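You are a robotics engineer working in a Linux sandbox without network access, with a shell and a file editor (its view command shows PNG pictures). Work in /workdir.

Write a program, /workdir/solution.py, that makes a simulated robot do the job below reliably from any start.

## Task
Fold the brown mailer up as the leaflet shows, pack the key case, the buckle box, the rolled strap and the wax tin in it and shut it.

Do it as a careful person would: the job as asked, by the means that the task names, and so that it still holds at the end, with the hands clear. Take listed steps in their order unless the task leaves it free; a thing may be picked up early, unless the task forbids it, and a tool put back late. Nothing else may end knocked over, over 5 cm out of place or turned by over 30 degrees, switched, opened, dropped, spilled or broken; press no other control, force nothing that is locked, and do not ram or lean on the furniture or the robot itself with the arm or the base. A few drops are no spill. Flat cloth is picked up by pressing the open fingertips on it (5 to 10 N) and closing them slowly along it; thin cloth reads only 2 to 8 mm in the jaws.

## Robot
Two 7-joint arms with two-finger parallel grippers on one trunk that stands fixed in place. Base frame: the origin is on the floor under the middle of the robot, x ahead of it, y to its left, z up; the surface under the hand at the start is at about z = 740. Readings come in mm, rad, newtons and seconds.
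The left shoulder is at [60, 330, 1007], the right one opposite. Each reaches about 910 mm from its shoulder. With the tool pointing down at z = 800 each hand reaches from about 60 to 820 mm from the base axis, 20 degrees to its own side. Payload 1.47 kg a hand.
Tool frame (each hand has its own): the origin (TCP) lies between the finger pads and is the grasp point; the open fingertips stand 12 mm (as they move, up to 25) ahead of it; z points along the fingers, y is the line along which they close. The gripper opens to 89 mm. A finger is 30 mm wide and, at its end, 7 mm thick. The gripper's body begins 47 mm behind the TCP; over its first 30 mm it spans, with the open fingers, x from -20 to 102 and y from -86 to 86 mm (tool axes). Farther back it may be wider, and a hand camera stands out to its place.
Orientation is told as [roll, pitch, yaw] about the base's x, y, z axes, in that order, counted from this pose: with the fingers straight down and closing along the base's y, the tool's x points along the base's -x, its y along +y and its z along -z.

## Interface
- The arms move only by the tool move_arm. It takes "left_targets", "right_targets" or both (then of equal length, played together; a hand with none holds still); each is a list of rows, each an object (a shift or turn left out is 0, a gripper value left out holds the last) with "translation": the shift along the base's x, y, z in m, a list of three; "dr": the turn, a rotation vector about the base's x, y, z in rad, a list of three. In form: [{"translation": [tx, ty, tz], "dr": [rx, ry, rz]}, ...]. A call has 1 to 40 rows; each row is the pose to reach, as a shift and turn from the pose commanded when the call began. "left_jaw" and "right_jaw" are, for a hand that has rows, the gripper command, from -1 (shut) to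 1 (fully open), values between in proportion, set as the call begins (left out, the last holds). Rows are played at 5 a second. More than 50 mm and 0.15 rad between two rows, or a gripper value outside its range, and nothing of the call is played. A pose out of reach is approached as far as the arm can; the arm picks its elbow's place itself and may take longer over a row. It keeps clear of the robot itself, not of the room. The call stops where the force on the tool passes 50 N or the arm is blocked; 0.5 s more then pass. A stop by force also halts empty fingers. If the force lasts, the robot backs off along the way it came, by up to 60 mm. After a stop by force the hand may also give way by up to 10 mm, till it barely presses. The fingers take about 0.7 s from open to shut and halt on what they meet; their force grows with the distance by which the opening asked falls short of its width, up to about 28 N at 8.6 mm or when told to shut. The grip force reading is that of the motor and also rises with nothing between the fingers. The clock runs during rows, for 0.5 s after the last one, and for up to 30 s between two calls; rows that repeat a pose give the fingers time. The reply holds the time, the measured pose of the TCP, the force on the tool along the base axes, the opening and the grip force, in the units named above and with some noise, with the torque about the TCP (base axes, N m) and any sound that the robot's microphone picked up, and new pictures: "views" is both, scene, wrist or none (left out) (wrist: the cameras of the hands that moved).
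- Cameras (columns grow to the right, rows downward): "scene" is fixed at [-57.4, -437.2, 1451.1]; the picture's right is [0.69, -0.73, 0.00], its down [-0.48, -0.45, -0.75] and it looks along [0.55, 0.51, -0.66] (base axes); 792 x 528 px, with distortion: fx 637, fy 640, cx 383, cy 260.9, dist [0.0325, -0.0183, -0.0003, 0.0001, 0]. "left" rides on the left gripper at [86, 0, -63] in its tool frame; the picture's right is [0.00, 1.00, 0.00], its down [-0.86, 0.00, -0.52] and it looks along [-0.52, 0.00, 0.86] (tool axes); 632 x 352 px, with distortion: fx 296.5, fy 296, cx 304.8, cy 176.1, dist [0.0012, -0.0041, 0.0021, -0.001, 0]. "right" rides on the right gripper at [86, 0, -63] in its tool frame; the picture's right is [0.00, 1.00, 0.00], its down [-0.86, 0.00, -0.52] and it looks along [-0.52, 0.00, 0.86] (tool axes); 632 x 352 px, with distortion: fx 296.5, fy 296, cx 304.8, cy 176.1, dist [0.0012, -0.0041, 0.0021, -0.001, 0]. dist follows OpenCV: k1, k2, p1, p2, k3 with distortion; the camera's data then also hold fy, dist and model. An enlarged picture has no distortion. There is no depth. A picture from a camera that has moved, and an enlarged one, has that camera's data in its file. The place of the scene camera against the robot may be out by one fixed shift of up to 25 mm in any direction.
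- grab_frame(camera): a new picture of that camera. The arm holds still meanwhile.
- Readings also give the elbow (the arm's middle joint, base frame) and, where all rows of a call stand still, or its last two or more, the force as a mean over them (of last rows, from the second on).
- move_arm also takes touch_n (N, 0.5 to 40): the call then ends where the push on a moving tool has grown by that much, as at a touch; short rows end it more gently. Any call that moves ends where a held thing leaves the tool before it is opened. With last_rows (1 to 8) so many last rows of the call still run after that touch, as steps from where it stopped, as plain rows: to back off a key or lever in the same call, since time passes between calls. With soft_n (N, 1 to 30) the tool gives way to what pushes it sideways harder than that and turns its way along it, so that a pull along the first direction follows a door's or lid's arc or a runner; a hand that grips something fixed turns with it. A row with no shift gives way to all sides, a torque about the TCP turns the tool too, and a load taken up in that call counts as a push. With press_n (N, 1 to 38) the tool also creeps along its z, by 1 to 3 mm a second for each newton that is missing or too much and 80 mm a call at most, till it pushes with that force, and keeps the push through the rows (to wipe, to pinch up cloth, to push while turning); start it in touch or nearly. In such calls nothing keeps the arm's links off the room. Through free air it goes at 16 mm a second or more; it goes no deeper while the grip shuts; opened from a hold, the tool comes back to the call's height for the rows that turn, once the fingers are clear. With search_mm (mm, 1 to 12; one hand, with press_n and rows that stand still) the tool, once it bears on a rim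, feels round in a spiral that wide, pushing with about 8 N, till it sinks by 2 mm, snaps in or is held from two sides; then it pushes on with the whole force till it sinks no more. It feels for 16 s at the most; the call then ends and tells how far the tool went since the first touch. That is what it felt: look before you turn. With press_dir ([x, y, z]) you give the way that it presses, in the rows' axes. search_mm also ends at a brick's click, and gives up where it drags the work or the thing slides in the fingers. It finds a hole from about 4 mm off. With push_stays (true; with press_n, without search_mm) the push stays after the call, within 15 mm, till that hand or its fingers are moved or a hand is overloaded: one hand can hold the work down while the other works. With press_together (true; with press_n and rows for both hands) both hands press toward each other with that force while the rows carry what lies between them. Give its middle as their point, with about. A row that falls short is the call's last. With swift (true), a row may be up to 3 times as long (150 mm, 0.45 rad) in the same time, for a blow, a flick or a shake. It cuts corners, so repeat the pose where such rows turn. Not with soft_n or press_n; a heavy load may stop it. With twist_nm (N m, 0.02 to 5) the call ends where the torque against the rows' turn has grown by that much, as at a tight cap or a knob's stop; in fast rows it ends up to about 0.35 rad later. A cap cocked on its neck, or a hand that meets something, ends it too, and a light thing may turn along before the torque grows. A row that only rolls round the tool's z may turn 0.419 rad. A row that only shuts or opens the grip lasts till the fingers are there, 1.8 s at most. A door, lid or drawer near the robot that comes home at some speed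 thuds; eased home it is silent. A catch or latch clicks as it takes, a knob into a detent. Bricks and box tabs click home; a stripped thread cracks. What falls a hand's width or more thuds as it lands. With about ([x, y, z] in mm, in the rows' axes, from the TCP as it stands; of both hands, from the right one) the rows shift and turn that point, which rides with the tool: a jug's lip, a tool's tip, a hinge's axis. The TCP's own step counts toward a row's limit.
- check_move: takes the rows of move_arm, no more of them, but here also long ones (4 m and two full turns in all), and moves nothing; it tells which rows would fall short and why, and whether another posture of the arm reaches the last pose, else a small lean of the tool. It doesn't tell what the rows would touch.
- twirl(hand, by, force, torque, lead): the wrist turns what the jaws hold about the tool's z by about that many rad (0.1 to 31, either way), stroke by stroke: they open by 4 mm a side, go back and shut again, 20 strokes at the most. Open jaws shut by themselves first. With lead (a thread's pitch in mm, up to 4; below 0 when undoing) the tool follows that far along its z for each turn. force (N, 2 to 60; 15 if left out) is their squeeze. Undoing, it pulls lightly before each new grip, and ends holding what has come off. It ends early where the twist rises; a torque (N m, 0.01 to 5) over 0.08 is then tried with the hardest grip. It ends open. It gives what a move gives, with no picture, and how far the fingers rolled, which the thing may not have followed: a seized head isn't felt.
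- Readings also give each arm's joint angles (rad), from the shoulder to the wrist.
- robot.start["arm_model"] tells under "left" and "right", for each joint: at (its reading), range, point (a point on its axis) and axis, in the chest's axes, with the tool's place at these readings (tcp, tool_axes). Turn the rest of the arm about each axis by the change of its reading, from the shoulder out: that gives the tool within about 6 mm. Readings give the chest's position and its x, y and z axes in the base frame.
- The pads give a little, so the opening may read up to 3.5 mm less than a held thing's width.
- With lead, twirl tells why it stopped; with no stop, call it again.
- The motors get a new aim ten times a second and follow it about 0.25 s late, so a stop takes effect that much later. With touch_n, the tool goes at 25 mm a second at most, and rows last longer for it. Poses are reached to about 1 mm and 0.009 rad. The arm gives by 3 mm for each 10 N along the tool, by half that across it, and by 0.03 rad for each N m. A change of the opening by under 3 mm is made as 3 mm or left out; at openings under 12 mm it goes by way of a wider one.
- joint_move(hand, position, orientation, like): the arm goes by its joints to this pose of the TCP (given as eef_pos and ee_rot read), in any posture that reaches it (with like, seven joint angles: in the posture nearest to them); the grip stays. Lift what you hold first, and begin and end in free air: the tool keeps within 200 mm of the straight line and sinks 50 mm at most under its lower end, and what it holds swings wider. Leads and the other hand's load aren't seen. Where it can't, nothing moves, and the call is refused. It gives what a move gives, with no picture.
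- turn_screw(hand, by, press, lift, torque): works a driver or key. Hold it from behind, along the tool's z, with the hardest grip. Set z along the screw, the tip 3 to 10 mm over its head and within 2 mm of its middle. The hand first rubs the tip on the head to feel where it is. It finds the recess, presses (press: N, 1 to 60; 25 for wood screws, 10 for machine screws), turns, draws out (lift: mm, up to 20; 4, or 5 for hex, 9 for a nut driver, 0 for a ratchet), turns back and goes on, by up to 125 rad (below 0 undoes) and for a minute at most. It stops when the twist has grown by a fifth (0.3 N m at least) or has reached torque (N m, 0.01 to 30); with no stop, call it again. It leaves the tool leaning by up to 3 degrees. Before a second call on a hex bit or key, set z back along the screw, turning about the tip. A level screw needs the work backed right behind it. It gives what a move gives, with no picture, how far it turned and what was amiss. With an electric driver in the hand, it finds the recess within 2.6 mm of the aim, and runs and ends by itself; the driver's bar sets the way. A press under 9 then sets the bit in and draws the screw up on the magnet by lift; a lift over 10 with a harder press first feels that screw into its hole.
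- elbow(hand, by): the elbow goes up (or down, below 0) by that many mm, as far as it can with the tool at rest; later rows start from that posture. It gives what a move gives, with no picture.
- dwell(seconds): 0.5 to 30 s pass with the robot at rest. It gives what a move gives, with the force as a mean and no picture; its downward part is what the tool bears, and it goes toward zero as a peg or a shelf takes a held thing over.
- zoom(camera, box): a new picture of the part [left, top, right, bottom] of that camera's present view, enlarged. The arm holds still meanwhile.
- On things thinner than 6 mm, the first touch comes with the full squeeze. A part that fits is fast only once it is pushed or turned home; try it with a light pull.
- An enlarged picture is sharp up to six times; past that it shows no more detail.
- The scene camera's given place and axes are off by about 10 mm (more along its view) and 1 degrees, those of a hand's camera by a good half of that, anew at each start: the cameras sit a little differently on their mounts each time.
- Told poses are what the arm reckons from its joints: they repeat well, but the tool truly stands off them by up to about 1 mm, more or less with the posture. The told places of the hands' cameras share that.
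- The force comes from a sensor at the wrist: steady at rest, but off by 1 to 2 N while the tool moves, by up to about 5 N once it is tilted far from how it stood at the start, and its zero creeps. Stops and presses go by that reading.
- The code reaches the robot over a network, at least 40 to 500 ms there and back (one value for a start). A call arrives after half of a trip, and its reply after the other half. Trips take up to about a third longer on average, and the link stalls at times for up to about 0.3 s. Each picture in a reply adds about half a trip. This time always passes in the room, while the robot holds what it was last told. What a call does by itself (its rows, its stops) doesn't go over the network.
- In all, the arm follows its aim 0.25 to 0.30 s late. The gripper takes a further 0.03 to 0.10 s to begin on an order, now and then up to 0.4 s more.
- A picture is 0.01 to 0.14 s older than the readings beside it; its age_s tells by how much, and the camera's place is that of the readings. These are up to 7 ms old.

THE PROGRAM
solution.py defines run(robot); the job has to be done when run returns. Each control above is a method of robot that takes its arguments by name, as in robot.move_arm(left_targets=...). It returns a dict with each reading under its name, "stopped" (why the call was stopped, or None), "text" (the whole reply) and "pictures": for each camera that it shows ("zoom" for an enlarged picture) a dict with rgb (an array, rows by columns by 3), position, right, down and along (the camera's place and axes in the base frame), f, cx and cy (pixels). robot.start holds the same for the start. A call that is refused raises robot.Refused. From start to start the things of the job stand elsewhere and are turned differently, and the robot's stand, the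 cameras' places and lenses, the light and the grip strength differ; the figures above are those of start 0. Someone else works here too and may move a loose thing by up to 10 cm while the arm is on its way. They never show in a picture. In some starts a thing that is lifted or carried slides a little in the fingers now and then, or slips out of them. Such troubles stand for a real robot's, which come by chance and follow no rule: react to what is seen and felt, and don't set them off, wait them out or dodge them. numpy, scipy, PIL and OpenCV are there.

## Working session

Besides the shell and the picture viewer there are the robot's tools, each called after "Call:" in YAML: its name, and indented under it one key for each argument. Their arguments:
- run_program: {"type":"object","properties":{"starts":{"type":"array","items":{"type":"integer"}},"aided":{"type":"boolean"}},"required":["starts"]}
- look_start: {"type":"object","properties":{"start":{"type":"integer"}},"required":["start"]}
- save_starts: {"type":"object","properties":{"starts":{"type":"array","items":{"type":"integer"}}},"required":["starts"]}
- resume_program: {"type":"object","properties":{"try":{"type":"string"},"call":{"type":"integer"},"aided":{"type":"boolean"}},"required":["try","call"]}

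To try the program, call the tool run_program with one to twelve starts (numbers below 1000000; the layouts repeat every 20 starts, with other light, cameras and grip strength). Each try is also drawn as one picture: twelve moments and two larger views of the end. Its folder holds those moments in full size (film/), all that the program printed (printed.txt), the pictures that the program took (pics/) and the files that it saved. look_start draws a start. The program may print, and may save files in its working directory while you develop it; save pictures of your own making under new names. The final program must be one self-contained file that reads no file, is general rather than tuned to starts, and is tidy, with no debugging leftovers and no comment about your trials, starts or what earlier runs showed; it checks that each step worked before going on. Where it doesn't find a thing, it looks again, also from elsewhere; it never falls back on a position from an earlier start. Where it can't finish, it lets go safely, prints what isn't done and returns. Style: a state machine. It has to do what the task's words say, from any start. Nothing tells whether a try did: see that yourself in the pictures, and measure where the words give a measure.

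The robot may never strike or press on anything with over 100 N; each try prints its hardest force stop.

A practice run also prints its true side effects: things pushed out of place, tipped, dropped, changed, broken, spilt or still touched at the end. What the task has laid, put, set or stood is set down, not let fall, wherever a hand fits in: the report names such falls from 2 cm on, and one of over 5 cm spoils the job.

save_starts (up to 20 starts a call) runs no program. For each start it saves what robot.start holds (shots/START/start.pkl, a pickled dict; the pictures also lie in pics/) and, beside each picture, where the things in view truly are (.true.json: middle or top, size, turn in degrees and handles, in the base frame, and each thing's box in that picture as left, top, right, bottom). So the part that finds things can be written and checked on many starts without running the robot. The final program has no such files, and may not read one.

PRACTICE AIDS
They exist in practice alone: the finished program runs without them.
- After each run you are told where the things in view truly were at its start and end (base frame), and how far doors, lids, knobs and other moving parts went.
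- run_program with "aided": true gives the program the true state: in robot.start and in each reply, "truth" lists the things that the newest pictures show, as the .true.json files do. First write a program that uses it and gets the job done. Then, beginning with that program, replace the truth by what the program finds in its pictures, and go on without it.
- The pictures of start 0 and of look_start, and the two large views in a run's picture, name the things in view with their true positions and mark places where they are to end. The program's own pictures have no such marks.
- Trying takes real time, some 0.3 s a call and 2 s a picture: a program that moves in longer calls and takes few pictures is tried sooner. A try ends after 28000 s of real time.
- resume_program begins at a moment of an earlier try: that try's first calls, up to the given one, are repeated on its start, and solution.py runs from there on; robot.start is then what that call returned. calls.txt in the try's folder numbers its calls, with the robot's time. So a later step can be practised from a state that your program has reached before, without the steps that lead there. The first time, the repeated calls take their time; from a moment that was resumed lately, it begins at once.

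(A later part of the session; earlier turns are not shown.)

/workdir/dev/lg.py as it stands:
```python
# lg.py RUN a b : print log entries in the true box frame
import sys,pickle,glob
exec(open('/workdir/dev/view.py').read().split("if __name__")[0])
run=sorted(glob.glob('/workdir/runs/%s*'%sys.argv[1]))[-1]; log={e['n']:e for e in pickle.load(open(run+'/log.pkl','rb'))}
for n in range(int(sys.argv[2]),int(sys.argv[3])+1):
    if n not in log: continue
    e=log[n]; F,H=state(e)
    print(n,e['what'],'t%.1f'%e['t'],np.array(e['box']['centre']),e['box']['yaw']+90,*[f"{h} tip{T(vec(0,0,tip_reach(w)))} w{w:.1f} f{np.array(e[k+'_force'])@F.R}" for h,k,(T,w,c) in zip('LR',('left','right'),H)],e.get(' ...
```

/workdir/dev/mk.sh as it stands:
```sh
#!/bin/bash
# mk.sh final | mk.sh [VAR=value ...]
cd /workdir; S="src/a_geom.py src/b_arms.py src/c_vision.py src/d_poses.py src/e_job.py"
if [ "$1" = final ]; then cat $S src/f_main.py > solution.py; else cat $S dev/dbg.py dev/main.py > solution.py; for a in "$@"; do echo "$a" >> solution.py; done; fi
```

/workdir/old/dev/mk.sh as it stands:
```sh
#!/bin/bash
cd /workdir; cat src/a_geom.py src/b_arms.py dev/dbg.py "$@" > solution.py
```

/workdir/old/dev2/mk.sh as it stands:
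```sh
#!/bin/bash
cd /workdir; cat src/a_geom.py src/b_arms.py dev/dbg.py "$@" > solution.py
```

Call:
run_program:
  starts: [135,35,98,109]
  aided: true

```text
start 135: the program ran to its end; ended at 72 s after 41 calls; force stops 0; side effects: none; picture: runs/082_start135/film.png
truly, at the start (base frame, mm): brown mailer middle [317.0, 176.0, 741.0], turned -93.0 degrees; key case middle [453.0, -264.0, 758.0], turned -162.0 degrees; brown mailer inside top [321.0, 176.0, 743.0], turned -93.0 degrees; buckle box middle [427.0, -176.0, 759.0], turned -162.0 degrees; rolled strap middle [335.0, -205.0, 759.0], turned -162.0 degrees; wax tin middle [357.0, -294.0, 758.0], turned -162.0 degrees; brown mailer right lid wing middle [501.0, 50.0, 741.0], turned to 0.0 degrees (shut 90.0, open 0.0); brown mailer right back ear middle [403.0, 42.0, 741.0], turned to 0.0 degrees (shut 90.0, open 0.0); brown mailer lid middle [506.0, 165.0, 741.0], turned to -0.0 degrees (shut 90.0, open 0.0); brown mailer back wall middle [413.0, 171.0, 741.0], turned to -0.0 degrees (shut 90.0, open 0.0); brown mailer right outer wall middle [309.0, 41.0, 741.0], turned to 0.0 degrees (shut 90.0, open 0.0); brown mailer tuck flap middle [596.0, 160.0, 741.0], turned to -0.0 degrees (shut 90.0, open 0.0); brown mailer right wall top middle [307.0, 7.0, 741.0], turned to 0.0 degrees (shut 90.0, open 0.0); brown mailer right inner wall middle [305.0, -28.0, 741.0], turned to 0.0 degrees (shut 90.0, open 0.0); brown mailer left lid wing middle [514.0, 280.0, 741.0], turned to 0.0 degrees (shut 90.0, open 0.0); brown mailer left back ear middle [419.0, 299.0, 741.0], turned to 0.0 degrees (shut 90.0, open 0.0)
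truly, at the end (base frame, mm): brown mailer middle [433.0, 199.0, 742.0], turned -72.0 degrees; brown mailer inside top [437.0, 201.0, 743.0], turned -72.0 degrees; buckle box middle [427.0, -176.0, 759.0], turned -162.0 degrees; rolled strap middle [335.0, -205.0, 759.0], turned -162.0 degrees; wax tin middle [357.0, -294.0, 758.0], turned -162.0 degrees; brown mailer left back ear middle [483.0, 351.0, 742.0], turned to 0.1 degrees (shut 90.0, open 0.0); brown mailer right front ear middle [383.0, 48.0, 742.0], turned to 0.3 degrees (shut 90.0, open 0.0); brown mailer left wall top middle [381.0, 361.0, 742.0], turned to 0.0 degrees (shut 90.0, open 0.0); brown mailer right wall top middle [485.0, 38.0, 742.0], turned to 0.1 degrees (shut 90.0, open 0.0); brown mailer left inner wall middle [370.0, 394.0, 742.0], turned to 0.0 degrees (shut 90.0, open 0.0); brown mailer left outer wall middle [392.0, 328.0, 742.0], turned to 0.0 degrees (shut 90.0, open 0.0); brown mailer right inner wall middle [495.0, 5.0, 742.0], turned to -0.0 degrees (shut 90.0, open 0.0); brown mailer right outer wall middle [474.0, 71.0, 742.0], turned to -0.0 degrees (shut 90.0, open 0.0); brown mailer left lid wing middle [579.0, 368.0, 742.0], turned to 0.0 degrees (shut 90.0, open 0.0); brown mailer back wall middle [524.0, 229.0, 742.0], turned to -0.0 degrees (shut 90.0, open 0.0); brown mailer front wall middle [342.0, 170.0, 742.0], turned to 0.0 degrees (shut 90.0, open 0.0)
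truly, parts that move: brown mailer right lid wing turns from 90 (shut) to 0 (open) degrees: 0 at the start, 0 to 0 on the way, 0 at the end; brown mailer right back ear turns from 90 (shut) to 0 (open) degrees: 0 at the start, 0 to 0 on the way, 0 at the end; brown mailer lid turns from 90 (shut) to 0 (open) degrees: -0 at the start, -0 to -0 on the way, -0 at the end; brown mailer back wall turns from 90 (shut) to 0 (open) degrees: -0 at the start, -0 to -0 on the way, -0 at the end; brown mailer right outer wall turns from 90 (shut) to 0 (open) degrees: 0 at the start, 0 to 0 on the way, -0 at the end; brown mailer tuck flap turns from 90 (shut) to 0 (open) degrees: -0 at the start, -0 to -0 on the way, -0 at the end; brown mailer right wall top turns from 90 (shut) to 0 (open) degrees: 0 at the start, 0 to 0.1 on the way, 0.1 at the end; brown mailer right inner wall turns from 90 (shut) to 0 (open) degrees: 0 at the start, 0 to 0 on the way, -0 at the end
end raise the back wall call 41 t 72 shorts []

start 35: the program ran to its end; ended at 82 s after 41 calls; force stops 0; side effects: none; picture: runs/082_start35/film.png
truly, at the start (base frame, mm): brown mailer middle [317.0, 176.0, 741.0], turned -93.0 degrees; key case middle [453.0, -264.0, 758.0], turned -162.0 degrees; brown mailer inside top [321.0, 176.0, 743.0], turned -93.0 degrees; buckle box middle [427.0, -176.0, 759.0], turned -162.0 degrees; rolled strap middle [335.0, -205.0, 759.0], turned -162.0 degrees; wax tin middle [357.0, -294.0, 758.0], turned -162.0 degrees; brown mailer right lid wing middle [501.0, 50.0, 741.0], turned to 0.0 degrees (shut 90.0, open 0.0); brown mailer right back ear middle [403.0, 42.0, 741.0], turned to 0.0 degrees (shut 90.0, open 0.0); brown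 mailer back wall middle [413.0, 171.0, 741.0], turned to -0.0 degrees (shut 90.0, open 0.0); brown mailer lid middle [506.0, 165.0, 741.0], turned to -0.0 degrees (shut 90.0, open 0.0); brown mailer right outer wall middle [309.0, 41.0, 741.0], turned to 0.0 degrees (shut 90.0, open 0.0); brown mailer tuck flap middle [596.0, 160.0, 741.0], turned to -0.0 degrees (shut 90.0, open 0.0); brown mailer right wall top middle [307.0, 7.0, 741.0], turned to 0.0 degrees (shut 90.0, open 0.0); brown mailer right inner wall middle [305.0, -28.0, 741.0], turned to 0.0 degrees (shut 90.0, open 0.0); brown mailer left lid wing middle [514.0, 280.0, 741.0], turned to 0.0 degrees (shut 90.0, open 0.0); brown mailer left back ear middle [419.0, 299.0, 741.0], turned to 0.0 degrees (shut 90.0, open 0.0)
truly, at the end (base frame, mm): brown mailer middle [433.0, 202.0, 742.0], turned -72.0 degrees; key case middle [453.0, -264.0, 758.0], turned -162.0 degrees; brown mailer inside top [437.0, 204.0, 743.0], turned -72.0 degrees; buckle box middle [427.0, -176.0, 759.0], turned -162.0 degrees; rolled strap middle [335.0, -205.0, 759.0], turned -162.0 degrees; wax tin middle [357.0, -294.0, 758.0], turned -162.0 degrees; brown mailer left back ear middle [482.0, 354.0, 742.0], turned to 0.1 degrees (shut 90.0, open 0.0); brown mailer right front ear middle [384.0, 51.0, 742.0], turned to 0.3 degrees (shut 90.0, open 0.0); brown mailer right wall top middle [486.0, 41.0, 742.0], turned to 0.1 degrees (shut 90.0, open 0.0); brown mailer left wall top middle [380.0, 364.0, 742.0], turned to 0.0 degrees (shut 90.0, open 0.0); brown mailer right inner wall middle [497.0, 9.0, 742.0], turned to 0.0 degrees (shut 90.0, open 0.0); brown mailer left inner wall middle [369.0, 396.0, 742.0], turned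 to -0.0 degrees (shut 90.0, open 0.0); brown mailer right outer wall middle [475.0, 74.0, 741.0], turned to -0.0 degrees (shut 90.0, open 0.0); brown mailer left outer wall middle [391.0, 331.0, 742.0], turned to 0.0 degrees (shut 90.0, open 0.0); brown mailer left lid wing middle [578.0, 372.0, 742.0], turned to 0.0 degrees (shut 90.0, open 0.0); brown mailer front wall middle [343.0, 173.0, 742.0], turned to 0.0 degrees (shut 90.0, open 0.0)
truly, parts that move: brown mailer right lid wing turns from 90 (shut) to 0 (open) degrees: 0 at the start, 0 to 0 on the way, 0 at the end; brown mailer right back ear turns from 90 (shut) to 0 (open) degrees: 0 at the start, 0 to 0 on the way, 0 at the end; brown mailer back wall turns from 90 (shut) to 0 (open) degrees: -0 at the start, -0 to -0 on the way, -0 at the end; brown mailer lid turns from 90 (shut) to 0 (open) degrees: -0 at the start, -0 to -0 on the way, -0 at the end; brown mailer right outer wall turns from 90 (shut) to 0 (open) degrees: 0 at the start, 0 to 0 on the way, -0 at the end; brown mailer tuck flap turns from 90 (shut) to 0 (open) degrees: -0 at the start, -0 to -0 on the way, -0 at the end; brown mailer right wall top turns from 90 (shut) to 0 (open) degrees: 0 at the start, 0 to 0.1 on the way, 0.1 at the end; brown mailer right inner wall turns from 90 (shut) to 0 (open) degrees: 0 at the start, 0 to 0 on the way, 0 at the end
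end raise the back wall call 41 t 82 shorts []

start 98: the program ran to its end; ended at 74 s after 42 calls; force stops 0; side effects: none; picture: runs/082_start98/film.png
truly, at the start (base frame, mm): brown mailer middle [332.0, 289.0, 741.0], turned -91.0 degrees; key case middle [445.0, -98.0, 758.0], turned -109.0 degrees; brown mailer inside top [336.0, 289.0, 743.0], turned -91.0 degrees; buckle box middle [358.0, -66.0, 759.0], turned -109.0 degrees; rolled strap middle [328.0, -158.0, 759.0], turned -109.0 degrees; wax tin middle [413.0, -193.0, 758.0], turned -109.0 degrees; brown mailer back wall middle [428.0, 287.0, 741.0], turned to -0.0 degrees (shut 90.0, open 0.0); brown mailer lid middle [522.0, 285.0, 741.0], turned to 0.0 degrees (shut 90.0, open 0.0); brown mailer right back ear middle [424.0, 159.0, 741.0], turned to 0.0 degrees (shut 90.0, open 0.0); brown mailer right lid wing middle [521.0, 170.0, 741.0], turned to 0.0 degrees (shut 90.0, open 0.0); spares board middle [382.0, -122.0, 744.0], turned -109.0 degrees; brown mailer right outer wall middle [329.0, 154.0, 741.0], turned to 0.0 degrees (shut 90.0, open 0.0); brown mailer tuck flap middle [612.0, 283.0, 741.0], turned to -0.0 degrees (shut 90.0, open 0.0); brown mailer left lid wing middle [525.0, 401.0, 741.0], turned to 0.0 degrees (shut 90.0, open 0.0); brown mailer left back ear middle [429.0, 416.0, 741.0], turned to 0.0 degrees (shut 90.0, open 0.0); brown mailer right wall top middle [329.0, 120.0, 741.0], turned to 0.0 degrees (shut 90.0, open 0.0)
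truly, at the end (base frame, mm): brown mailer middle [437.0, 204.0, 742.0], turned -72.0 degrees; key case middle [445.0, -98.0, 758.0], turned -109.0 degrees; brown mailer inside top [441.0, 206.0, 743.0], turned -72.0 degrees; buckle box middle [358.0, -66.0, 759.0], turned -109.0 degrees; rolled strap middle [328.0, -158.0, 759.0], turned -109.0 degrees; wax tin middle [413.0, -193.0, 758.0], turned -109.0 degrees; brown mailer left back ear middle [486.0, 356.0, 742.0], turned to 0.0 degrees (shut 90.0, open 0.0); brown mailer right front ear middle [389.0, 53.0, 742.0], turned to 0.3 degrees (shut 90.0, open 0.0); brown mailer right wall top middle [491.0, 43.0, 742.0], turned to 0.0 degrees (shut 90.0, open 0.0); brown mailer left wall top middle [384.0, 366.0, 742.0], turned to 0.0 degrees (shut 90.0, open 0.0); brown mailer right inner wall middle [502.0, 11.0, 742.0], turned to 0.0 degrees (shut 90.0, open 0.0); brown mailer right outer wall middle [480.0, 76.0, 742.0], turned to -0.0 degrees (shut 90.0, open 0.0); brown mailer left inner wall middle [373.0, 398.0, 742.0], turned to 0.0 degrees (shut 90.0, open 0.0); brown mailer left outer wall middle [395.0, 332.0, 742.0], turned to 0.0 degrees (shut 90.0, open 0.0); brown mailer left lid wing middle [582.0, 374.0, 742.0], turned to 0.0 degrees (shut 90.0, open 0.0); spares board middle [382.0, -122.0, 744.0], turned -109.0 degrees
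truly, parts that move: brown mailer back wall turns from 90 (shut) to 0 (open) degrees: -0 at the start, -0 to -0 on the way, -0 at the end; brown mailer lid turns from 90 (shut) to 0 (open) degrees: 0 at the start, 0 to 0 on the way, 0 at the end; brown mailer right back ear turns from 90 (shut) to 0 (open) degrees: 0 at the start, 0 to 0 on the way, 0 at the end; brown mailer right lid wing turns from 90 (shut) to 0 (open) degrees: 0 at the start, 0 to 0 on the way, 0 at the end; brown mailer right outer wall turns from 90 (shut) to 0 (open) degrees: 0 at the start, 0 to 0 on the way, -0 at the end; brown mailer tuck flap turns from 90 (shut) to 0 (open) degrees: -0 at the start, -0 to -0 on the way, -0 at the end; brown mailer left lid wing turns from 90 (shut) to 0 (open) degrees: 0 at the start, 0 to 0 on the way, 0 at the end; brown mailer left back ear turns from 90 (shut) to 0 (open) degrees: 0 at the start, 0 to 0 on the way, 0 at the end
end raise the back wall call 42 t 73 shorts []

start 109: the program ran to its end; ended at 74 s after 42 calls; force stops 0; side effects: none; picture: runs/082_start109/film.png
truly, at the start (base frame, mm): brown mailer middle [350.0, 283.0, 741.0], turned -58.0 degrees; key case middle [510.0, -146.0, 758.0], turned -135.0 degrees; brown mailer inside top [353.0, 285.0, 743.0], turned -58.0 degrees; buckle box middle [447.0, -79.0, 759.0], turned -135.0 degrees; rolled strap middle [378.0, -147.0, 759.0], turned -135.0 degrees; wax tin middle [439.0, -217.0, 758.0], turned -135.0 degrees; spares board middle [443.0, -139.0, 744.0], turned -135.0 degrees; brown mailer right outer wall middle [422.0, 169.0, 741.0], turned to 0.0 degrees (shut 90.0, open 0.0); brown mailer right wall top middle [441.0, 140.0,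 741.0], turned to 0.0 degrees (shut 90.0, open 0.0); brown mailer right back ear middle [498.0, 225.0, 741.0], turned to 0.0 degrees (shut 90.0, open 0.0); brown mailer right inner wall middle [459.0, 111.0, 741.0], turned to 0.0 degrees (shut 90.0, open 0.0); brown mailer right front ear middle [339.0, 124.0, 741.0], turned to -0.0 degrees (shut 90.0, open 0.0); brown mailer back wall middle [431.0, 334.0, 741.0], turned to -0.0 degrees (shut 90.0, open 0.0); brown mailer front wall middle [269.0, 232.0, 741.0], turned to 0.0 degrees (shut 90.0, open 0.0); brown mailer right lid wing middle [573.0, 288.0, 741.0], turned to 0.0 degrees (shut 90.0, open 0.0); brown mailer lid middle [510.0, 385.0, 741.0], turned to -0.0 degrees (shut 90.0, open 0.0)
truly, at the end (base frame, mm): brown mailer middle [429.0, 209.0, 741.0], turned -64.0 degrees; key case middle [510.0, -146.0, 758.0], turned -135.0 degrees; brown mailer inside top [433.0, 210.0, 743.0], turned -64.0 degrees; buckle box middle [447.0, -79.0, 759.0], turned -135.0 degrees; rolled strap middle [378.0, -147.0, 759.0], turned -135.0 degrees; wax tin middle [439.0, -217.0, 758.0], turned -135.0 degrees; brown mailer left back ear middle [457.0, 365.0, 742.0], turned to 0.0 degrees (shut 90.0, open 0.0); brown mailer right front ear middle [401.0, 52.0, 742.0], turned to 0.2 degrees (shut 90.0, open 0.0); brown mailer right wall top middle [503.0, 56.0, 742.0], turned to 0.0 degrees (shut 90.0, open 0.0); brown mailer left wall top middle [355.0, 361.0, 742.0], turned to 0.0 degrees (shut 90.0, open 0.0); brown mailer right inner wall middle [518.0, 25.0, 742.0], turned to 0.0 degrees (shut 90.0, open 0.0); brown mailer right outer wall middle [488.0, 87.0, 741.0], turned to -0.0 degrees (shut 90.0, open 0.0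); brown mailer left inner wall middle [340.0, 392.0, 742.0], turned to 0.0 degrees (shut 90.0, open 0.0); brown mailer left outer wall middle [370.0, 330.0, 742.0], turned to 0.0 degrees (shut 90.0, open 0.0); brown mailer left lid wing middle [550.0, 396.0, 742.0], turned to 0.0 degrees (shut 90.0, open 0.0); spares board middle [443.0, -139.0, 744.0], turned -135.0 degrees
truly, parts that move: brown mailer right outer wall turns from 90 (shut) to 0 (open) degrees: 0 at the start, 0 to 0 on the way, -0 at the end; brown mailer right wall top turns from 90 (shut) to 0 (open) degrees: 0 at the start, 0 to 0 on the way, 0 at the end; brown mailer right back ear turns from 90 (shut) to 0 (open) degrees: 0 at the start, 0 to 0 on the way, 0 at the end; brown mailer right inner wall turns from 90 (shut) to 0 (open) degrees: 0 at the start, 0 to 0 on the way, 0 at the end; brown mailer right front ear turns from 90 (shut) to 0 (open) degrees: -0 at the start, -0 to 0.2 on the way, 0.2 at the end; brown mailer back wall turns from 90 (shut) to 0 (open) degrees: -0 at the start, -0 to -0 on the way, -0 at the end; brown mailer front wall turns from 90 (shut) to 0 (open) degrees: 0 at the start, 0 to 0 on the way, 0 at the end; brown mailer right lid wing turns from 90 (shut) to 0 (open) degrees: 0 at the start, 0 to 0 on the way, 0 at the end
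end raise the back wall call 42 t 74 shorts []
```

```bash
cd /workdir && for s in 135 35 98 109; do echo == $s; python3 dev/lg.py 082_start$s 36 41 | cut -c1-210; done; dev/mk.sh GIVEUP=6
```

```text
== 135
36 move_arm t58.9 [317. 176. 741.] -3.0 L tip[ 89.5 173.6   4.9] w0.0 f[-0.1  0.3  0.3] R tip[ -90.3 -175.5    5.3] w0.0 f[-0.   0.1  0.5] 
37 move_arm t60.9 [317. 176. 741.] -3.0 L tip[ 89.8 173.5  -0.2] w0.0 f[-0.1  0.1  0.3] R tip[ -90.2 -175.5    5.3] w0.0 f[-0.1  0.1  0.5] stopped in row 8 (left hand): the force on the tool changed by as much 
38 move_arm t63.5 [317. 176. 741.] -3.0 L tip[ 89.7 173.5  -0.2] w0.0 f[-0.1  0.1  0.5] R tip[ -90.  -175.2   -2.2] w0.0 f[0.1 0.1 0.8] stopped in row 10 (right hand): the force on the tool changed by as much a
39 move_arm t64.9 [317. 176. 742.] -3.0 L tip[ 82.2 165.9  -0.1] w0.0 f[1.1 1.2 2.4] R tip[ -82.7 -167.8   -2.1] w0.0 f[-1.3 -1.1  3. ] 
40 move_arm t70.5 [433. 199. 742.] 18.0 L tip[ 81.3 166.7  -0.3] w0.0 f[-2.3 -0.4  4.3] R tip[ -82.6 -166.7   -2.9] w0.0 f[0.9 0.4 1.7] 
41 move_arm t71.9 [433. 199. 742.] 18.0 L tip[ 87.1 172.2  60.4] w0.0 f[ 0.1 -0.3 -0.1] R tip[ -89.2 -171.8   59.2] w0.0 f[ 0.   0.  -0.3] 
== 35
36 move_arm t68.5 [317. 176. 741.] -3.0 L tip[ 90.5 173.9   5.5] w0.0 f[-0.1 -0.   0.1] R tip[ -90.6 -174.1    5.1] w0.0 f[-0.1 -0.   0.1] 
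37 move_arm t70.8 [317. 176. 741.] -3.0 L tip[ 90.6 174.1   0.3] w0.0 f[-0.4 -0.1  0.4] R tip[ -90.6 -174.     5.1] w0.0 f[ 0.  -0.2  0.1] stopped in row 7 (left hand): the force on the tool changed by as much 
38 move_arm t73.2 [317. 176. 741.] -3.0 L tip[ 90.7 174.1   0.3] w0.0 f[-0.4  0.1  0.4] R tip[ -90.3 -174.    -0.2] w0.0 f[-0.1 -0.1  0.4] stopped in row 8 (right hand): the force on the tool changed by as much
39 move_arm t74.9 [317. 176. 741.] -3.0 L tip[ 83.3 166.2   0.2] w0.0 f[0.6 0.4 2.7] R tip[ -82.4 -166.8   -0.4] w0.0 f[-0.9 -1.9  3.1] 
40 move_arm t79.9 [433. 202. 742.] 18.0 L tip[ 82.2 167.6   0.4] w0.0 f[-2.2 -0.7  3.8] R tip[ -79.8 -166.3   -0.1] w0.0 f[-2.5 -0.3  3.4] 
41 move_arm t81.6 [433. 202. 742.] 18.0 L tip[ 87.5 173.   59.8] w0.0 f[-0.4  0.2 -0.3] R tip[ -85.1 -172.1   59.3] w0.0 f[-0.  -0.1 -0.1] 
== 98
36 move_arm t60.0 [332. 289. 741.] -1.0 L tip[ 89.3 174.3  14.8] w0.0 f[-0.1 -0.2  0.2] R tip[ -89.7 -172.9   15.1] w0.0 f[ 0.  -0.1  0.3] 
37 move_arm t61.3 [332. 289. 741.] -1.0 L tip[ 89.1 174.5   5.5] w0.0 f[-0.2 -0.2  0.1] R tip[ -89.8 -172.7    5.7] w0.0 f[-0.1 -0.1  0.1] 
38 move_arm t63.3 [332. 289. 741.] -1.0 L tip[ 89.5 174.7  -0.1] w0.0 f[ 0.  -0.1  0.5] R tip[ -89.8 -172.7    5.7] w0.0 f[-0.1  0.1  0. ] stopped in row 7 (left hand): the force on the tool changed by as much 
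39 move_arm t65.7 [332. 289. 741.] -1.0 L tip[ 89.5 174.7  -0.1] w0.0 f[-0.1 -0.2  0.4] R tip[ -89.3 -172.9    0.2] w0.0 f[0.  0.  0.1] stopped in row 9 (right hand): the force on the tool changed by as much as
40 move_arm t67.1 [332. 289. 741.] -1.0 L tip[ 82.2 167.4  -0.1] w0.0 f[0.6 0.7 2.4] R tip[ -83.4 -166.     0.2] w0.0 f[-1.6 -0.2  2.7] 
41 move_arm t71.9 [437. 204. 742.] 18.0 L tip[ 83.9 167.   -0.2] w0.0 f[-0.5  2.6  3.4] R tip[ -78.5 -166.8    0.2] w0.0 f[-1.7  0.8  2.8] 
== 109
36 move_arm t61.8 [350. 283. 741.] 32.0 L tip[ 87.4 176.6  15.1] w0.0 f[0.3 0.1 0.2] R tip[ -87.7 -174.3   16. ] w0.0 f[0.3 0.1 0.2] 
37 move_arm t63.2 [350. 283. 741.] 32.0 L tip[ 87.2 176.3   5.1] w0.0 f[0.3 0.1 0. ] R tip[ -87.8 -173.6    5.3] w0.0 f[ 0.   0.2 -0.4] 
38 move_arm t65.3 [350. 283. 741.] 32.0 L tip[ 87.6 176.5  -0.3] w0.0 f[ 0.4 -0.   0.3] R tip[ -87.8 -173.6    5.3] w0.0 f[-0.   0.4 -0.2] stopped in row 7 (left hand): the force on the tool changed by as much 
39 move_arm t68.0 [350. 283. 741.] 32.0 L tip[ 87.6 176.5  -0.3] w0.0 f[0.2 0.2 0.1] R tip[ -87.9 -174.2   -0.8] w0.0 f[-0.1  0.1  0.5] stopped in row 10 (right hand): the force on the tool changed by as much a
40 move_arm t69.6 [350. 283. 741.] 32.0 L tip[ 79.9 168.3  -0.2] w0.0 f[0.8 1.3 2.6] R tip[ -79.9 -166.8   -0.8] w0.0 f[-1.4 -1.3  3.2] 
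41 move_arm t72.5 [429. 209. 741.] 26.0 L tip[ 83.1 166.4  -0.3] w0.0 f[-0.5  2.1  2.9] R tip[ -81.3 -165.7   -0.9] w0.0 f[-0.6  1.7  2.3] 
```

Call:
run_program:
  starts: [135,134,136,137,139,124]
  aided: true

```text
start 135: the program ran to its end; ended at 1002 s after 502 calls; force stops 16, the hardest at 69 N; side effects: none; picture: runs/083_start135/film.png
truly, at the start (base frame, mm): brown mailer middle [317.0, 176.0, 741.0], turned -93.0 degrees; key case middle [453.0, -264.0, 758.0], turned -162.0 degrees; brown mailer inside top [321.0, 176.0, 743.0], turned -93.0 degrees; buckle box middle [427.0, -176.0, 759.0], turned -162.0 degrees; rolled strap middle [335.0, -205.0, 759.0], turned -162.0 degrees; wax tin middle [357.0, -294.0, 758.0], turned -162.0 degrees; brown mailer right lid wing middle [501.0, 50.0, 741.0], turned to 0.0 degrees (shut 90.0, open 0.0); brown mailer right back ear middle [403.0, 42.0, 741.0], turned to 0.0 degrees (shut 90.0, open 0.0); brown mailer lid middle [506.0, 165.0, 741.0], turned to -0.0 degrees (shut 90.0, open 0.0); brown mailer back wall middle [413.0, 171.0, 741.0], turned to -0.0 degrees (shut 90.0, open 0.0); brown mailer right outer wall middle [309.0, 41.0, 741.0], turned to 0.0 degrees (shut 90.0, open 0.0); brown mailer tuck flap middle [596.0, 160.0, 741.0], turned to -0.0 degrees (shut 90.0, open 0.0); brown mailer right wall top middle [307.0, 7.0, 741.0], turned to 0.0 degrees (shut 90.0, open 0.0); brown mailer right inner wall middle [305.0, -28.0, 741.0], turned to 0.0 degrees (shut 90.0, open 0.0); brown mailer left lid wing middle [514.0, 280.0, 741.0], turned to 0.0 degrees (shut 90.0, open 0.0); brown mailer left back ear middle [419.0, 299.0, 741.0], turned to 0.0 degrees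 (shut 90.0, open 0.0)
truly, at the end (base frame, mm): brown mailer middle [479.0, 205.0, 741.0], turned -66.0 degrees; key case middle [453.0, -264.0, 758.0], turned -162.0 degrees; brown mailer inside top [483.0, 206.0, 743.0], turned -66.0 degrees; buckle box middle [427.0, -176.0, 759.0], turned -162.0 degrees; rolled strap middle [335.0, -205.0, 759.0], turned -162.0 degrees; wax tin middle [357.0, -294.0, 758.0], turned -162.0 degrees; brown mailer left inner wall middle [433.0, 308.0, 811.0], turned to 71.9 degrees (shut 90.0, open 0.0); brown mailer right lid wing middle [619.0, 140.0, 862.0], turned to 0.0 degrees (shut 90.0, open 0.0); brown mailer lid middle [572.0, 246.0, 861.0], turned to -0.5 degrees (shut 90.0, open 0.0); brown mailer left wall top middle [422.0, 334.0, 795.0], turned to 31.3 degrees (shut 90.0, open 0.0); brown mailer right front ear middle [487.0, 92.0, 773.0], turned to 77.4 degrees (shut 90.0, open 0.0); brown mailer tuck flap middle [597.0, 257.0, 947.0], turned to 0.0 degrees (shut 90.0, open 0.0); brown mailer right back ear middle [564.0, 126.0, 779.0], turned to 77.0 degrees (shut 90.0, open 0.0); brown mailer left front ear middle [405.0, 281.0, 773.0], turned to 90.0 degrees (shut 90.0, open 0.0); brown mailer left lid wing middle [526.0, 351.0, 863.0], turned to 0.8 degrees (shut 90.0, open 0.0); brown mailer front wall middle [419.0, 178.0, 773.0], turned to 86.9 degrees (shut 90.0, open 0.0)
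truly, parts that move: brown mailer right lid wing turns from 90 (shut) to 0 (open) degrees: 0 at the start, 0 to 0 on the way, 0 at the end; brown mailer right back ear turns from 90 (shut) to 0 (open) degrees: 0 at the start, -1.6 to 136.3 on the way, 77 at the end; brown mailer lid turns from 90 (shut) to 0 (open) degrees: -0 at the start, -2 to 14.7 on the way, -0.5 at the end; brown mailer back wall turns from 90 (shut) to 0 (open) degrees: -0 at the start, -0 to 101.6 on the way, 72.8 at the end; brown mailer right outer wall turns from 90 (shut) to 0 (open) degrees: 0 at the start, 0 to 42 on the way, 19.7 at the end; brown mailer tuck flap turns from 90 (shut) to 0 (open) degrees: -0 at the start, -0 to 0.1 on the way, 0 at the end; brown mailer right wall top turns from 90 (shut) to 0 (open) degrees: 0 at the start, -0.7 to 3.1 on the way, 0.3 at the end; brown mailer right inner wall turns from 90 (shut) to 0 (open) degrees: 0 at the start, 0 to 2 on the way, 0.6 at the end
[309] roll the left side in: the left outer crease did not fold
[358] roll the left side in: the left wall is 37.6 mm thick
[423] roll the left side in: the left wall is 0.0 mm thick
Not done: roll the left side in, roll the right side in, place it for packing, pack the key case, pack the buckle box, pack the rolled strap, pack the wax tin, check the goods, fold the wings in, fold the tuck, shut the lid, check the box
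end roll the left side in call 502 t 1002 shorts []

start 134: the program ran to its end; ended at 1143 s after 561 calls; force stops 0; side effects: none; picture: runs/083_start134/film.png
truly, at the start (base frame, mm): brown mailer middle [410.0, 285.0, 741.0], turned -60.0 degrees; key case middle [557.0, -175.0, 758.0], turned -166.0 degrees; brown mailer inside top [413.0, 287.0, 743.0], turned -60.0 degrees; buckle box middle [536.0, -86.0, 759.0], turned -166.0 degrees; rolled strap middle [442.0, -110.0, 759.0], turned -166.0 degrees; wax tin middle [459.0, -200.0, 758.0], turned -166.0 degrees; brown mailer right outer wall middle [477.0, 168.0, 741.0], turned to 0.0 degrees (shut 90.0, open 0.0); brown mailer right back ear middle [556.0, 221.0, 741.0], turned to 0.0 degrees (shut 90.0, open 0.0); spares board middle [502.0, -136.0, 744.0], turned -166.0 degrees; brown mailer back wall middle [493.0, 333.0, 741.0], turned to -0.0 degrees (shut 90.0, open 0.0); brown mailer right wall top middle [495.0, 138.0, 741.0], turned to 0.0 degrees (shut 90.0, open 0.0); brown mailer right inner wall middle [512.0, 108.0, 741.0], turned to 0.0 degrees (shut 90.0, open 0.0); brown mailer right front ear middle [393.0, 126.0, 741.0], turned to -0.0 degrees (shut 90.0, open 0.0); brown mailer front wall middle [327.0, 237.0, 741.0], turned to 0.0 degrees (shut 90.0, open 0.0); brown mailer right lid wing middle [633.0, 280.0, 741.0], turned to 0.0 degrees (shut 90.0, open 0.0); brown mailer lid middle [574.0, 380.0, 741.0], turned to 0.0 degrees (shut 90.0, open 0.0)
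truly, at the end (base frame, mm): brown mailer right wall top middle [531.0, 54.0, 805.0], turned to 84.0 degrees (shut 90.0, open 0.0); brown mailer left wall top middle [454.0, 240.0, 805.0], turned to 88.5 degrees (shut 90.0, open 0.0); brown mailer right lid wing middle [528.0, 62.0, 779.0], turned to 89.0 degrees (shut 90.0, open 0.0); brown mailer left lid wing middle [457.0, 232.0, 779.0], turned to 89.0 degrees (shut 90.0, open 0.0); brown mailer right outer wall middle [532.0, 51.0, 773.0], turned to 89.6 degrees (shut 90.0, open 0.0); brown mailer left outer wall middle [453.0, 243.0, 773.0], turned to 89.6 degrees (shut 90.0, open 0.0); brown mailer right inner wall middle [530.0, 58.0, 774.0], turned to 95.3 degrees (shut 90.0, open 0.0); brown mailer left inner wall middle [456.0, 236.0, 774.0], turned to 90.8 degrees (shut 90.0, open 0.0); brown mailer lid middle [493.0, 147.0, 802.0], turned to 90.9 degrees (shut 90.0, open 0.0); spares board middle [502.0, -136.0, 744.0], turned -166.0 degrees; brown mailer front wall middle [433.0, 122.0, 773.0], turned to 89.1 degrees (shut 90.0, open 0.0); brown mailer tuck flap middle [436.0, 123.0, 772.0], turned to 88.7 degrees (shut 90.0, open 0.0); brown mailer back wall middle [551.0, 171.0, 773.0], turned to 91.2 degrees (shut 90.0, open 0.0)
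truly, parts that move: brown mailer right outer wall turns from 90 (shut) to 0 (open) degrees: 0 at the start, 0 to 90.4 on the way, 89.6 at the end; brown mailer right back ear turns from 90 (shut) to 0 (open) degrees: 0 at the start, -0.5 to 137.4 on the way, 89.6 at the end; brown mailer back wall turns from 90 (shut) to 0 (open) degrees: -0 at the start, -0 to 98.9 on the way, 91.2 at the end; brown mailer right wall top turns from 90 (shut) to 0 (open) degrees: 0 at the start, -0.7 to 98.6 on the way, 84 at the end; brown mailer right inner wall turns from 90 (shut) to 0 (open) degrees: 0 at the start, 0 to 109.8 on the way, 95.3 at the end; brown mailer right front ear turns from 90 (shut) to 0 (open) degrees: -0 at the start, -29.7 to 138.8 on the way, 89.6 at the end; brown mailer front wall turns from 90 (shut) to 0 (open) degrees: 0 at the start, 0 to 148.8 on the way, 89.1 at the end; brown mailer right lid wing turns from 90 (shut) to 0 (open) degrees: 0 at the start, -0.4 to 99.7 on the way, 89 at the end
[507] fold the tuck: it found no way there; nothing moved
end check the box call 561 t 1143 shorts []

start 136: the program ran to its end; ended at 1118 s after 546 calls; force stops 0; side effects: none; picture: runs/083_start136/film.png
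truly, at the start (base frame, mm): brown mailer middle [445.0, 118.0, 741.0], turned -111.0 degrees; key case middle [446.0, -235.0, 758.0], turned -85.0 degrees; brown mailer inside top [449.0, 116.0, 743.0], turned -111.0 degrees; buckle box middle [354.0, -242.0, 759.0], turned -85.0 degrees; rolled strap middle [364.0, -339.0, 759.0], turned -85.0 degrees; wax tin middle [456.0, -336.0, 758.0], turned -85.0 degrees; brown mailer right back ear middle [488.0, -36.0, 741.0], turned to 0.0 degrees (shut 90.0, open 0.0); brown mailer right outer wall middle [397.0, -9.0, 741.0], turned to 0.0 degrees (shut 90.0, open 0.0); brown mailer back wall middle [534.0, 84.0, 741.0], turned to -0.0 degrees (shut 90.0, open 0.0); spares board middle [398.0, -283.0, 744.0], turned -85.0 degrees; brown mailer right wall top middle [385.0, -41.0, 741.0], turned to 0.0 degrees (shut 90.0, open 0.0); brown mailer right inner wall middle [373.0, -73.0, 741.0], turned to 0.0 degrees (shut 90.0, open 0.0); brown mailer right lid wing middle [583.0, -58.0, 741.0], turned to 0.0 degrees (shut 90.0, open 0.0); brown mailer right front ear middle [311.0, 31.0, 741.0], turned to -0.0 degrees (shut 90.0, open 0.0); brown mailer lid middle [622.0, 51.0, 741.0], turned to 0.0 degrees (shut 90.0, open 0.0); brown mailer front wall middle [356.0, 151.0, 741.0], turned to 0.0 degrees (shut 90.0, open 0.0)
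truly, at the end (base frame, mm): brown mailer right wall top middle [529.0, 53.0, 804.0], turned to 91.8 degrees (shut 90.0, open 0.0); brown mailer left wall top middle [455.0, 239.0, 805.0], turned to 89.3 degrees (shut 90.0, open 0.0); brown mailer right lid wing middle [526.0, 60.0, 779.0], turned to 89.0 degrees (shut 90.0, open 0.0); brown mailer left lid wing middle [457.0, 231.0, 779.0], turned to 89.0 degrees (shut 90.0, open 0.0); brown mailer right outer wall middle [530.0, 50.0, 773.0], turned to 89.6 degrees (shut 90.0, open 0.0); brown mailer left outer wall middle [453.0, 242.0, 773.0], turned to 89.6 degrees (shut 90.0, open 0.0); brown mailer left inner wall middle [456.0, 235.0, 774.0], turned to 90.1 degrees (shut 90.0, open 0.0); brown mailer right inner wall middle [527.0, 56.0, 773.0], turned to 87.5 degrees (shut 90.0, open 0.0); brown mailer lid middle [492.0, 146.0, 802.0], turned to 90.9 degrees (shut 90.0, open 0.0); brown mailer front wall middle [432.0, 122.0, 773.0], turned to 89.1 degrees (shut 90.0, open 0.0); brown mailer tuck flap middle [435.0, 123.0, 772.0], turned to 88.7 degrees (shut 90.0, open 0.0); brown mailer back wall middle [551.0, 169.0, 773.0], turned to 91.2 degrees (shut 90.0, open 0.0); spares board middle [398.0, -283.0, 744.0], turned -85.0 degrees
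truly, parts that move: brown mailer right back ear turns from 90 (shut) to 0 (open) degrees: 0 at the start, -1.3 to 139.7 on the way, 89.6 at the end; brown mailer right outer wall turns from 90 (shut) to 0 (open) degrees: 0 at the start, 0 to 90.4 on the way, 89.6 at the end; brown mailer back wall turns from 90 (shut) to 0 (open) degrees: -0 at the start, -0 to 101.3 on the way, 91.2 at the end; brown mailer right wall top turns from 90 (shut) to 0 (open) degrees: 0 at the start, -0.7 to 99 on the way, 91.8 at the end; brown mailer right inner wall turns from 90 (shut) to 0 (open) degrees: 0 at the start, -0.5 to 108.4 on the way, 87.5 at the end; brown mailer right lid wing turns from 90 (shut) to 0 (open) degrees: 0 at the start, 0 to 100 on the way, 89 at the end; brown mailer right front ear turns from 90 (shut) to 0 (open) degrees: -0 at the start, -31.8 to 140 on the way, 89.6 at the end; brown mailer lid turns from 90 (shut) to 0 (open) degrees: 0 at the start, -18.7 to 90.9 on the way, 90.9 at the end
end check the box call 546 t 1118 shorts []

start 137: the program ran to its end; ended at 1127 s after 548 calls; force stops 0; side effects: none; picture: runs/083_start137/film.png
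truly, at the start (base frame, mm): brown mailer middle [435.0, 246.0, 741.0], turned -127.0 degrees; key case middle [377.0, -91.0, 758.0], turned -10.0 degrees; brown mailer inside top [438.0, 243.0, 743.0], turned -127.0 degrees; buckle box middle [358.0, -181.0, 759.0], turned -10.0 degrees; rolled strap middle [454.0, -199.0, 759.0], turned -10.0 degrees; wax tin middle [476.0, -109.0, 758.0], turned -10.0 degrees; brown mailer left outer wall middle [515.0, 354.0, 741.0], turned to 0.0 degrees (shut 90.0, open 0.0); brown mailer left back ear middle [587.0, 293.0, 741.0], turned to 0.0 degrees (shut 90.0, open 0.0); brown mailer left wall top middle [536.0, 382.0, 741.0], turned to 0.0 degrees (shut 90.0, open 0.0); brown mailer left inner wall middle [556.0, 410.0, 741.0], turned to 0.0 degrees (shut 90.0, open 0.0); brown mailer left front ear middle [436.0, 405.0, 741.0], turned to -0.0 degrees (shut 90.0, open 0.0); brown mailer back wall middle [511.0, 189.0, 741.0], turned to -0.0 degrees (shut 90.0, open 0.0); brown mailer left lid wing middle [657.0, 225.0, 741.0], turned to 0.0 degrees (shut 90.0, open 0.0); spares board middle [410.0, -150.0, 744.0], turned -10.0 degrees; brown mailer front wall middle [358.0, 303.0, 741.0], turned to 0.0 degrees (shut 90.0, open 0.0); brown mailer lid middle [587.0, 133.0, 741.0], turned to 0.0 degrees (shut 90.0, open 0.0)
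truly, at the end (base frame, mm): brown mailer middle [491.0, 144.0, 741.0], turned -67.0 degrees; brown mailer right wall top middle [530.0, 52.0, 805.0], turned to 88.2 degrees (shut 90.0, open 0.0); brown mailer left wall top middle [452.0, 237.0, 805.0], turned to 89.2 degrees (shut 90.0, open 0.0); brown mailer right lid wing middle [527.0, 59.0, 779.0], turned to 89.0 degrees (shut 90.0, open 0.0); brown mailer left lid wing middle [455.0, 230.0, 779.0], turned to 89.0 degrees (shut 90.0, open 0.0); brown mailer right outer wall middle [531.0, 49.0, 773.0], turned to 89.6 degrees (shut 90.0, open 0.0); brown mailer left outer wall middle [451.0, 240.0, 773.0], turned to 89.6 degrees (shut 90.0, open 0.0); brown mailer right inner wall middle [529.0, 56.0, 774.0], turned to 91.2 degrees (shut 90.0, open 0.0); brown mailer left inner wall middle [454.0, 233.0, 774.0], turned to 90.1 degrees (shut 90.0, open 0.0); brown mailer lid middle [491.0, 145.0, 802.0], turned to 90.9 degrees (shut 90.0, open 0.0); brown mailer front wall middle [432.0, 119.0, 773.0], turned to 89.2 degrees (shut 90.0, open 0.0); brown mailer tuck flap middle [434.0, 121.0, 772.0], turned to 88.7 degrees (shut 90.0, open 0.0); brown mailer back wall middle [549.0, 169.0, 773.0], turned to 91.2 degrees (shut 90.0, open 0.0); spares board middle [410.0, -150.0, 744.0], turned -10.0 degrees; mailer leaflet middle [840.0, 153.0, 873.0], turned -109.0 degrees
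truly, parts that move: brown mailer left outer wall turns from 90 (shut) to 0 (open) degrees: 0 at the start, -0.2 to 91.2 on the way, 89.6 at the end; brown mailer left back ear turns from 90 (shut) to 0 (open) degrees: 0 at the start, -0.9 to 138.3 on the way, 89.6 at the end; brown mailer left wall top turns from 90 (shut) to 0 (open) degrees: 0 at the start, 0 to 98.2 on the way, 89.2 at the end; brown mailer left inner wall turns from 90 (shut) to 0 (open) degrees: 0 at the start, -0.1 to 109.5 on the way, 90.1 at the end; brown mailer left front ear turns from 90 (shut) to 0 (open) degrees: -0 at the start, -38.3 to 142.5 on the way, 89.6 at the end; brown mailer back wall turns from 90 (shut) to 0 (open) degrees: -0 at the start, -0 to 100.2 on the way, 91.2 at the end; brown mailer left lid wing turns from 90 (shut) to 0 (open) degrees: 0 at the start, 0 to 100.7 on the way, 89 at the end; brown mailer front wall turns from 90 (shut) to 0 (open) degrees: 0 at the start, 0 to 150.9 on the way, 89.2 at the end
end check the box call 548 t 1126 shorts []

start 139: the program ran to its end; ended at 1300 s after 582 calls; force stops 0; side effects: none; picture: runs/083_start139/film.png
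truly, at the start (base frame, mm): brown mailer middle [550.0, 254.0, 741.0], turned -84.0 degrees; key case middle [623.0, -220.0, 758.0], turned -127.0 degrees; brown mailer inside top [554.0, 254.0, 743.0], turned -84.0 degrees; buckle box middle [550.0, -163.0, 759.0], turned -127.0 degrees; rolled strap middle [492.0, -241.0, 759.0], turned -127.0 degrees; wax tin middle [562.0, -301.0, 758.0], turned -127.0 degrees; spares board middle [555.0, -223.0, 744.0], turned -127.0 degrees; brown mailer right front ear middle [470.0, 116.0, 741.0], turned to -0.0 degrees (shut 90.0, open 0.0); brown mailer front wall middle [455.0, 244.0, 741.0], turned to 0.0 degrees (shut 90.0, open 0.0); brown mailer right outer wall middle [564.0, 120.0, 741.0], turned to 0.0 degrees (shut 90.0, open 0.0); brown mailer right wall top middle [568.0, 85.0, 741.0], turned to 0.0 degrees (shut 90.0, open 0.0); brown mailer right inner wall middle [571.0, 51.0, 741.0], turned to 0.0 degrees (shut 90.0, open 0.0); lining middle [529.0, -506.0, 755.0], its own corners [[491.0, -536.0, 741.0], [441.0, -469.0, 741.0], [492.0, -467.0, 768.0], [611.0, -581.0, 741.0]], 31% lying open; brown mailer right back ear middle [657.0, 136.0, 741.0], turned to 0.0 degrees (shut 90.0, open 0.0); brown mailer left front ear middle [442.0, 372.0, 741.0], turned to -0.0 degrees (shut 90.0, open 0.0); brown mailer back wall middle [645.0, 264.0, 741.0], turned to -0.0 degrees (shut 90.0, open 0.0)
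truly, at the end (base frame, mm): brown mailer right wall top middle [530.0, 53.0, 805.0], turned to 88.2 degrees (shut 90.0, open 0.0); brown mailer left wall top middle [452.0, 237.0, 805.0], turned to 89.1 degrees (shut 90.0, open 0.0); brown mailer right lid wing middle [526.0, 60.0, 779.0], turned to 89.0 degrees (shut 90.0, open 0.0); brown mailer left lid wing middle [454.0, 230.0, 779.0], turned to 89.0 degrees (shut 90.0, open 0.0); brown mailer right outer wall middle [531.0, 50.0, 773.0], turned to 89.6 degrees (shut 90.0, open 0.0); brown mailer left outer wall middle [450.0, 241.0, 773.0], turned to 89.6 degrees (shut 90.0, open 0.0); brown mailer right inner wall middle [528.0, 56.0, 774.0], turned to 91.1 degrees (shut 90.0, open 0.0); brown mailer left inner wall middle [453.0, 234.0, 774.0], turned to 90.2 degrees (shut 90.0, open 0.0); brown mailer lid middle [491.0, 145.0, 802.0], turned to 90.7 degrees (shut 90.0, open 0.0); brown mailer front wall middle [431.0, 120.0, 773.0], turned to 89.1 degrees (shut 90.0, open 0.0); brown mailer tuck flap middle [434.0, 121.0, 772.0], turned to 88.9 degrees (shut 90.0, open 0.0); brown mailer back wall middle [549.0, 170.0, 773.0], turned to 91.2 degrees (shut 90.0, open 0.0); spares board middle [555.0, -223.0, 744.0], turned -127.0 degrees
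truly, parts that move: brown mailer right front ear turns from 90 (shut) to 0 (open) degrees: -0 at the start, -35.7 to 138.7 on the way, 89.6 at the end; brown mailer front wall turns from 90 (shut) to 0 (open) degrees: 0 at the start, 0 to 150.2 on the way, 89.1 at the end; brown mailer right outer wall turns from 90 (shut) to 0 (open) degrees: 0 at the start, 0 to 90.4 on the way, 89.6 at the end; brown mailer right wall top turns from 90 (shut) to 0 (open) degrees: 0 at the start, -0.6 to 98.7 on the way, 88.2 at the end; brown mailer right inner wall turns from 90 (shut) to 0 (open) degrees: 0 at the start, -0.1 to 108.4 on the way, 91.1 at the end; brown mailer right back ear turns from 90 (shut) to 0 (open) degrees: 0 at the start, -1.5 to 136.2 on the way, 89.6 at the end; brown mailer left front ear turns from 90 (shut) to 0 (open) degrees: -0 at the start, -35.7 to 141.4 on the way, 89.6 at the end; brown mailer back wall turns from 90 (shut) to 0 (open) degrees: -0 at the start, -0 to 101.3 on the way, 91.2 at the end
[249] lift the right side: the finger slipped off the edge
end check the box call 582 t 1299 shorts []

start 124: the program ran to its end; ended at 1103 s after 559 calls; force stops 0; side effects: none; picture: runs/083_start124/film.png
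truly, at the start (base frame, mm): brown mailer middle [400.0, 254.0, 741.0], turned -88.0 degrees; key case middle [279.0, -162.0, 758.0], turned 13.0 degrees; brown mailer inside top [404.0, 254.0, 743.0], turned -88.0 degrees; buckle box middle [298.0, -252.0, 759.0], turned 13.0 degrees; rolled strap middle [392.0, -230.0, 759.0], turned 13.0 degrees; wax tin middle [377.0, -139.0, 758.0], turned 13.0 degrees; brown mailer right outer wall middle [405.0, 119.0, 741.0], turned to 0.0 degrees (shut 90.0, open 0.0); brown mailer right back ear middle [499.0, 129.0, 741.0], turned to 0.0 degrees (shut 90.0, open 0.0); brown mailer right wall top middle [406.0, 84.0, 741.0], turned to 0.0 degrees (shut 90.0, open 0.0); brown mailer right inner wall middle [407.0, 50.0, 741.0], turned to 0.0 degrees (shut 90.0, open 0.0); brown mailer back wall middle [496.0, 257.0, 741.0], turned to -0.0 degrees (shut 90.0, open 0.0); brown mailer right front ear middle [311.0, 122.0, 741.0], turned to -0.0 degrees (shut 90.0, open 0.0); spares board middle [333.0, -203.0, 744.0], turned 13.0 degrees; brown mailer right lid wing middle [595.0, 145.0, 741.0], turned to 0.0 degrees (shut 90.0, open 0.0); brown mailer front wall middle [305.0, 251.0, 741.0], turned to 0.0 degrees (shut 90.0, open 0.0); brown mailer lid middle [590.0, 260.0, 741.0], turned to 0.0 degrees (shut 90.0, open 0.0)
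truly, at the end (base frame, mm): brown mailer right wall top middle [530.0, 51.0, 805.0], turned to 86.5 degrees (shut 90.0, open 0.0); brown mailer left wall top middle [454.0, 237.0, 805.0], turned to 90.1 degrees (shut 90.0, open 0.0); brown mailer right lid wing middle [526.0, 59.0, 779.0], turned to 89.0 degrees (shut 90.0, open 0.0); brown mailer left lid wing middle [456.0, 230.0, 779.0], turned to 89.0 degrees (shut 90.0, open 0.0); brown mailer right outer wall middle [531.0, 48.0, 773.0], turned to 89.6 degrees (shut 90.0, open 0.0); brown mailer left outer wall middle [452.0, 240.0, 773.0], turned to 89.6 degrees (shut 90.0, open 0.0); brown mailer right inner wall middle [528.0, 55.0, 774.0], turned to 92.9 degrees (shut 90.0, open 0.0); brown mailer left inner wall middle [455.0, 233.0, 773.0], turned to 89.2 degrees (shut 90.0, open 0.0); brown mailer lid middle [492.0, 144.0, 802.0], turned to 90.7 degrees (shut 90.0, open 0.0); brown mailer front wall middle [432.0, 120.0, 773.0], turned to 89.1 degrees (shut 90.0, open 0.0); brown mailer tuck flap middle [435.0, 121.0, 772.0], turned to 88.9 degrees (shut 90.0, open 0.0); brown mailer back wall middle [550.0, 168.0, 773.0], turned to 91.2 degrees (shut 90.0, open 0.0); spares board middle [333.0, -203.0, 744.0], turned 13.0 degrees
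truly, parts that move: brown mailer right outer wall turns from 90 (shut) to 0 (open) degrees: 0 at the start, 0 to 90.4 on the way, 89.6 at the end; brown mailer right back ear turns from 90 (shut) to 0 (open) degrees: 0 at the start, -1.1 to 138.1 on the way, 89.6 at the end; brown mailer right wall top turns from 90 (shut) to 0 (open) degrees: 0 at the start, -0.7 to 99.6 on the way, 86.5 at the end; brown mailer right inner wall turns from 90 (shut) to 0 (open) degrees: 0 at the start, 0 to 108.4 on the way, 92.9 at the end; brown mailer back wall turns from 90 (shut) to 0 (open) degrees: -0 at the start, -0 to 100.5 on the way, 91.2 at the end; brown mailer right front ear turns from 90 (shut) to 0 (open) degrees: -0 at the start, -36 to 139.2 on the way, 89.6 at the end; brown mailer right lid wing turns from 90 (shut) to 0 (open) degrees: 0 at the start, 0 to 99.4 on the way, 89 at the end; brown mailer front wall turns from 90 (shut) to 0 (open) degrees: 0 at the start, 0 to 150.3 on the way, 89.1 at the end
end check the box call 559 t 1103 shorts []
```

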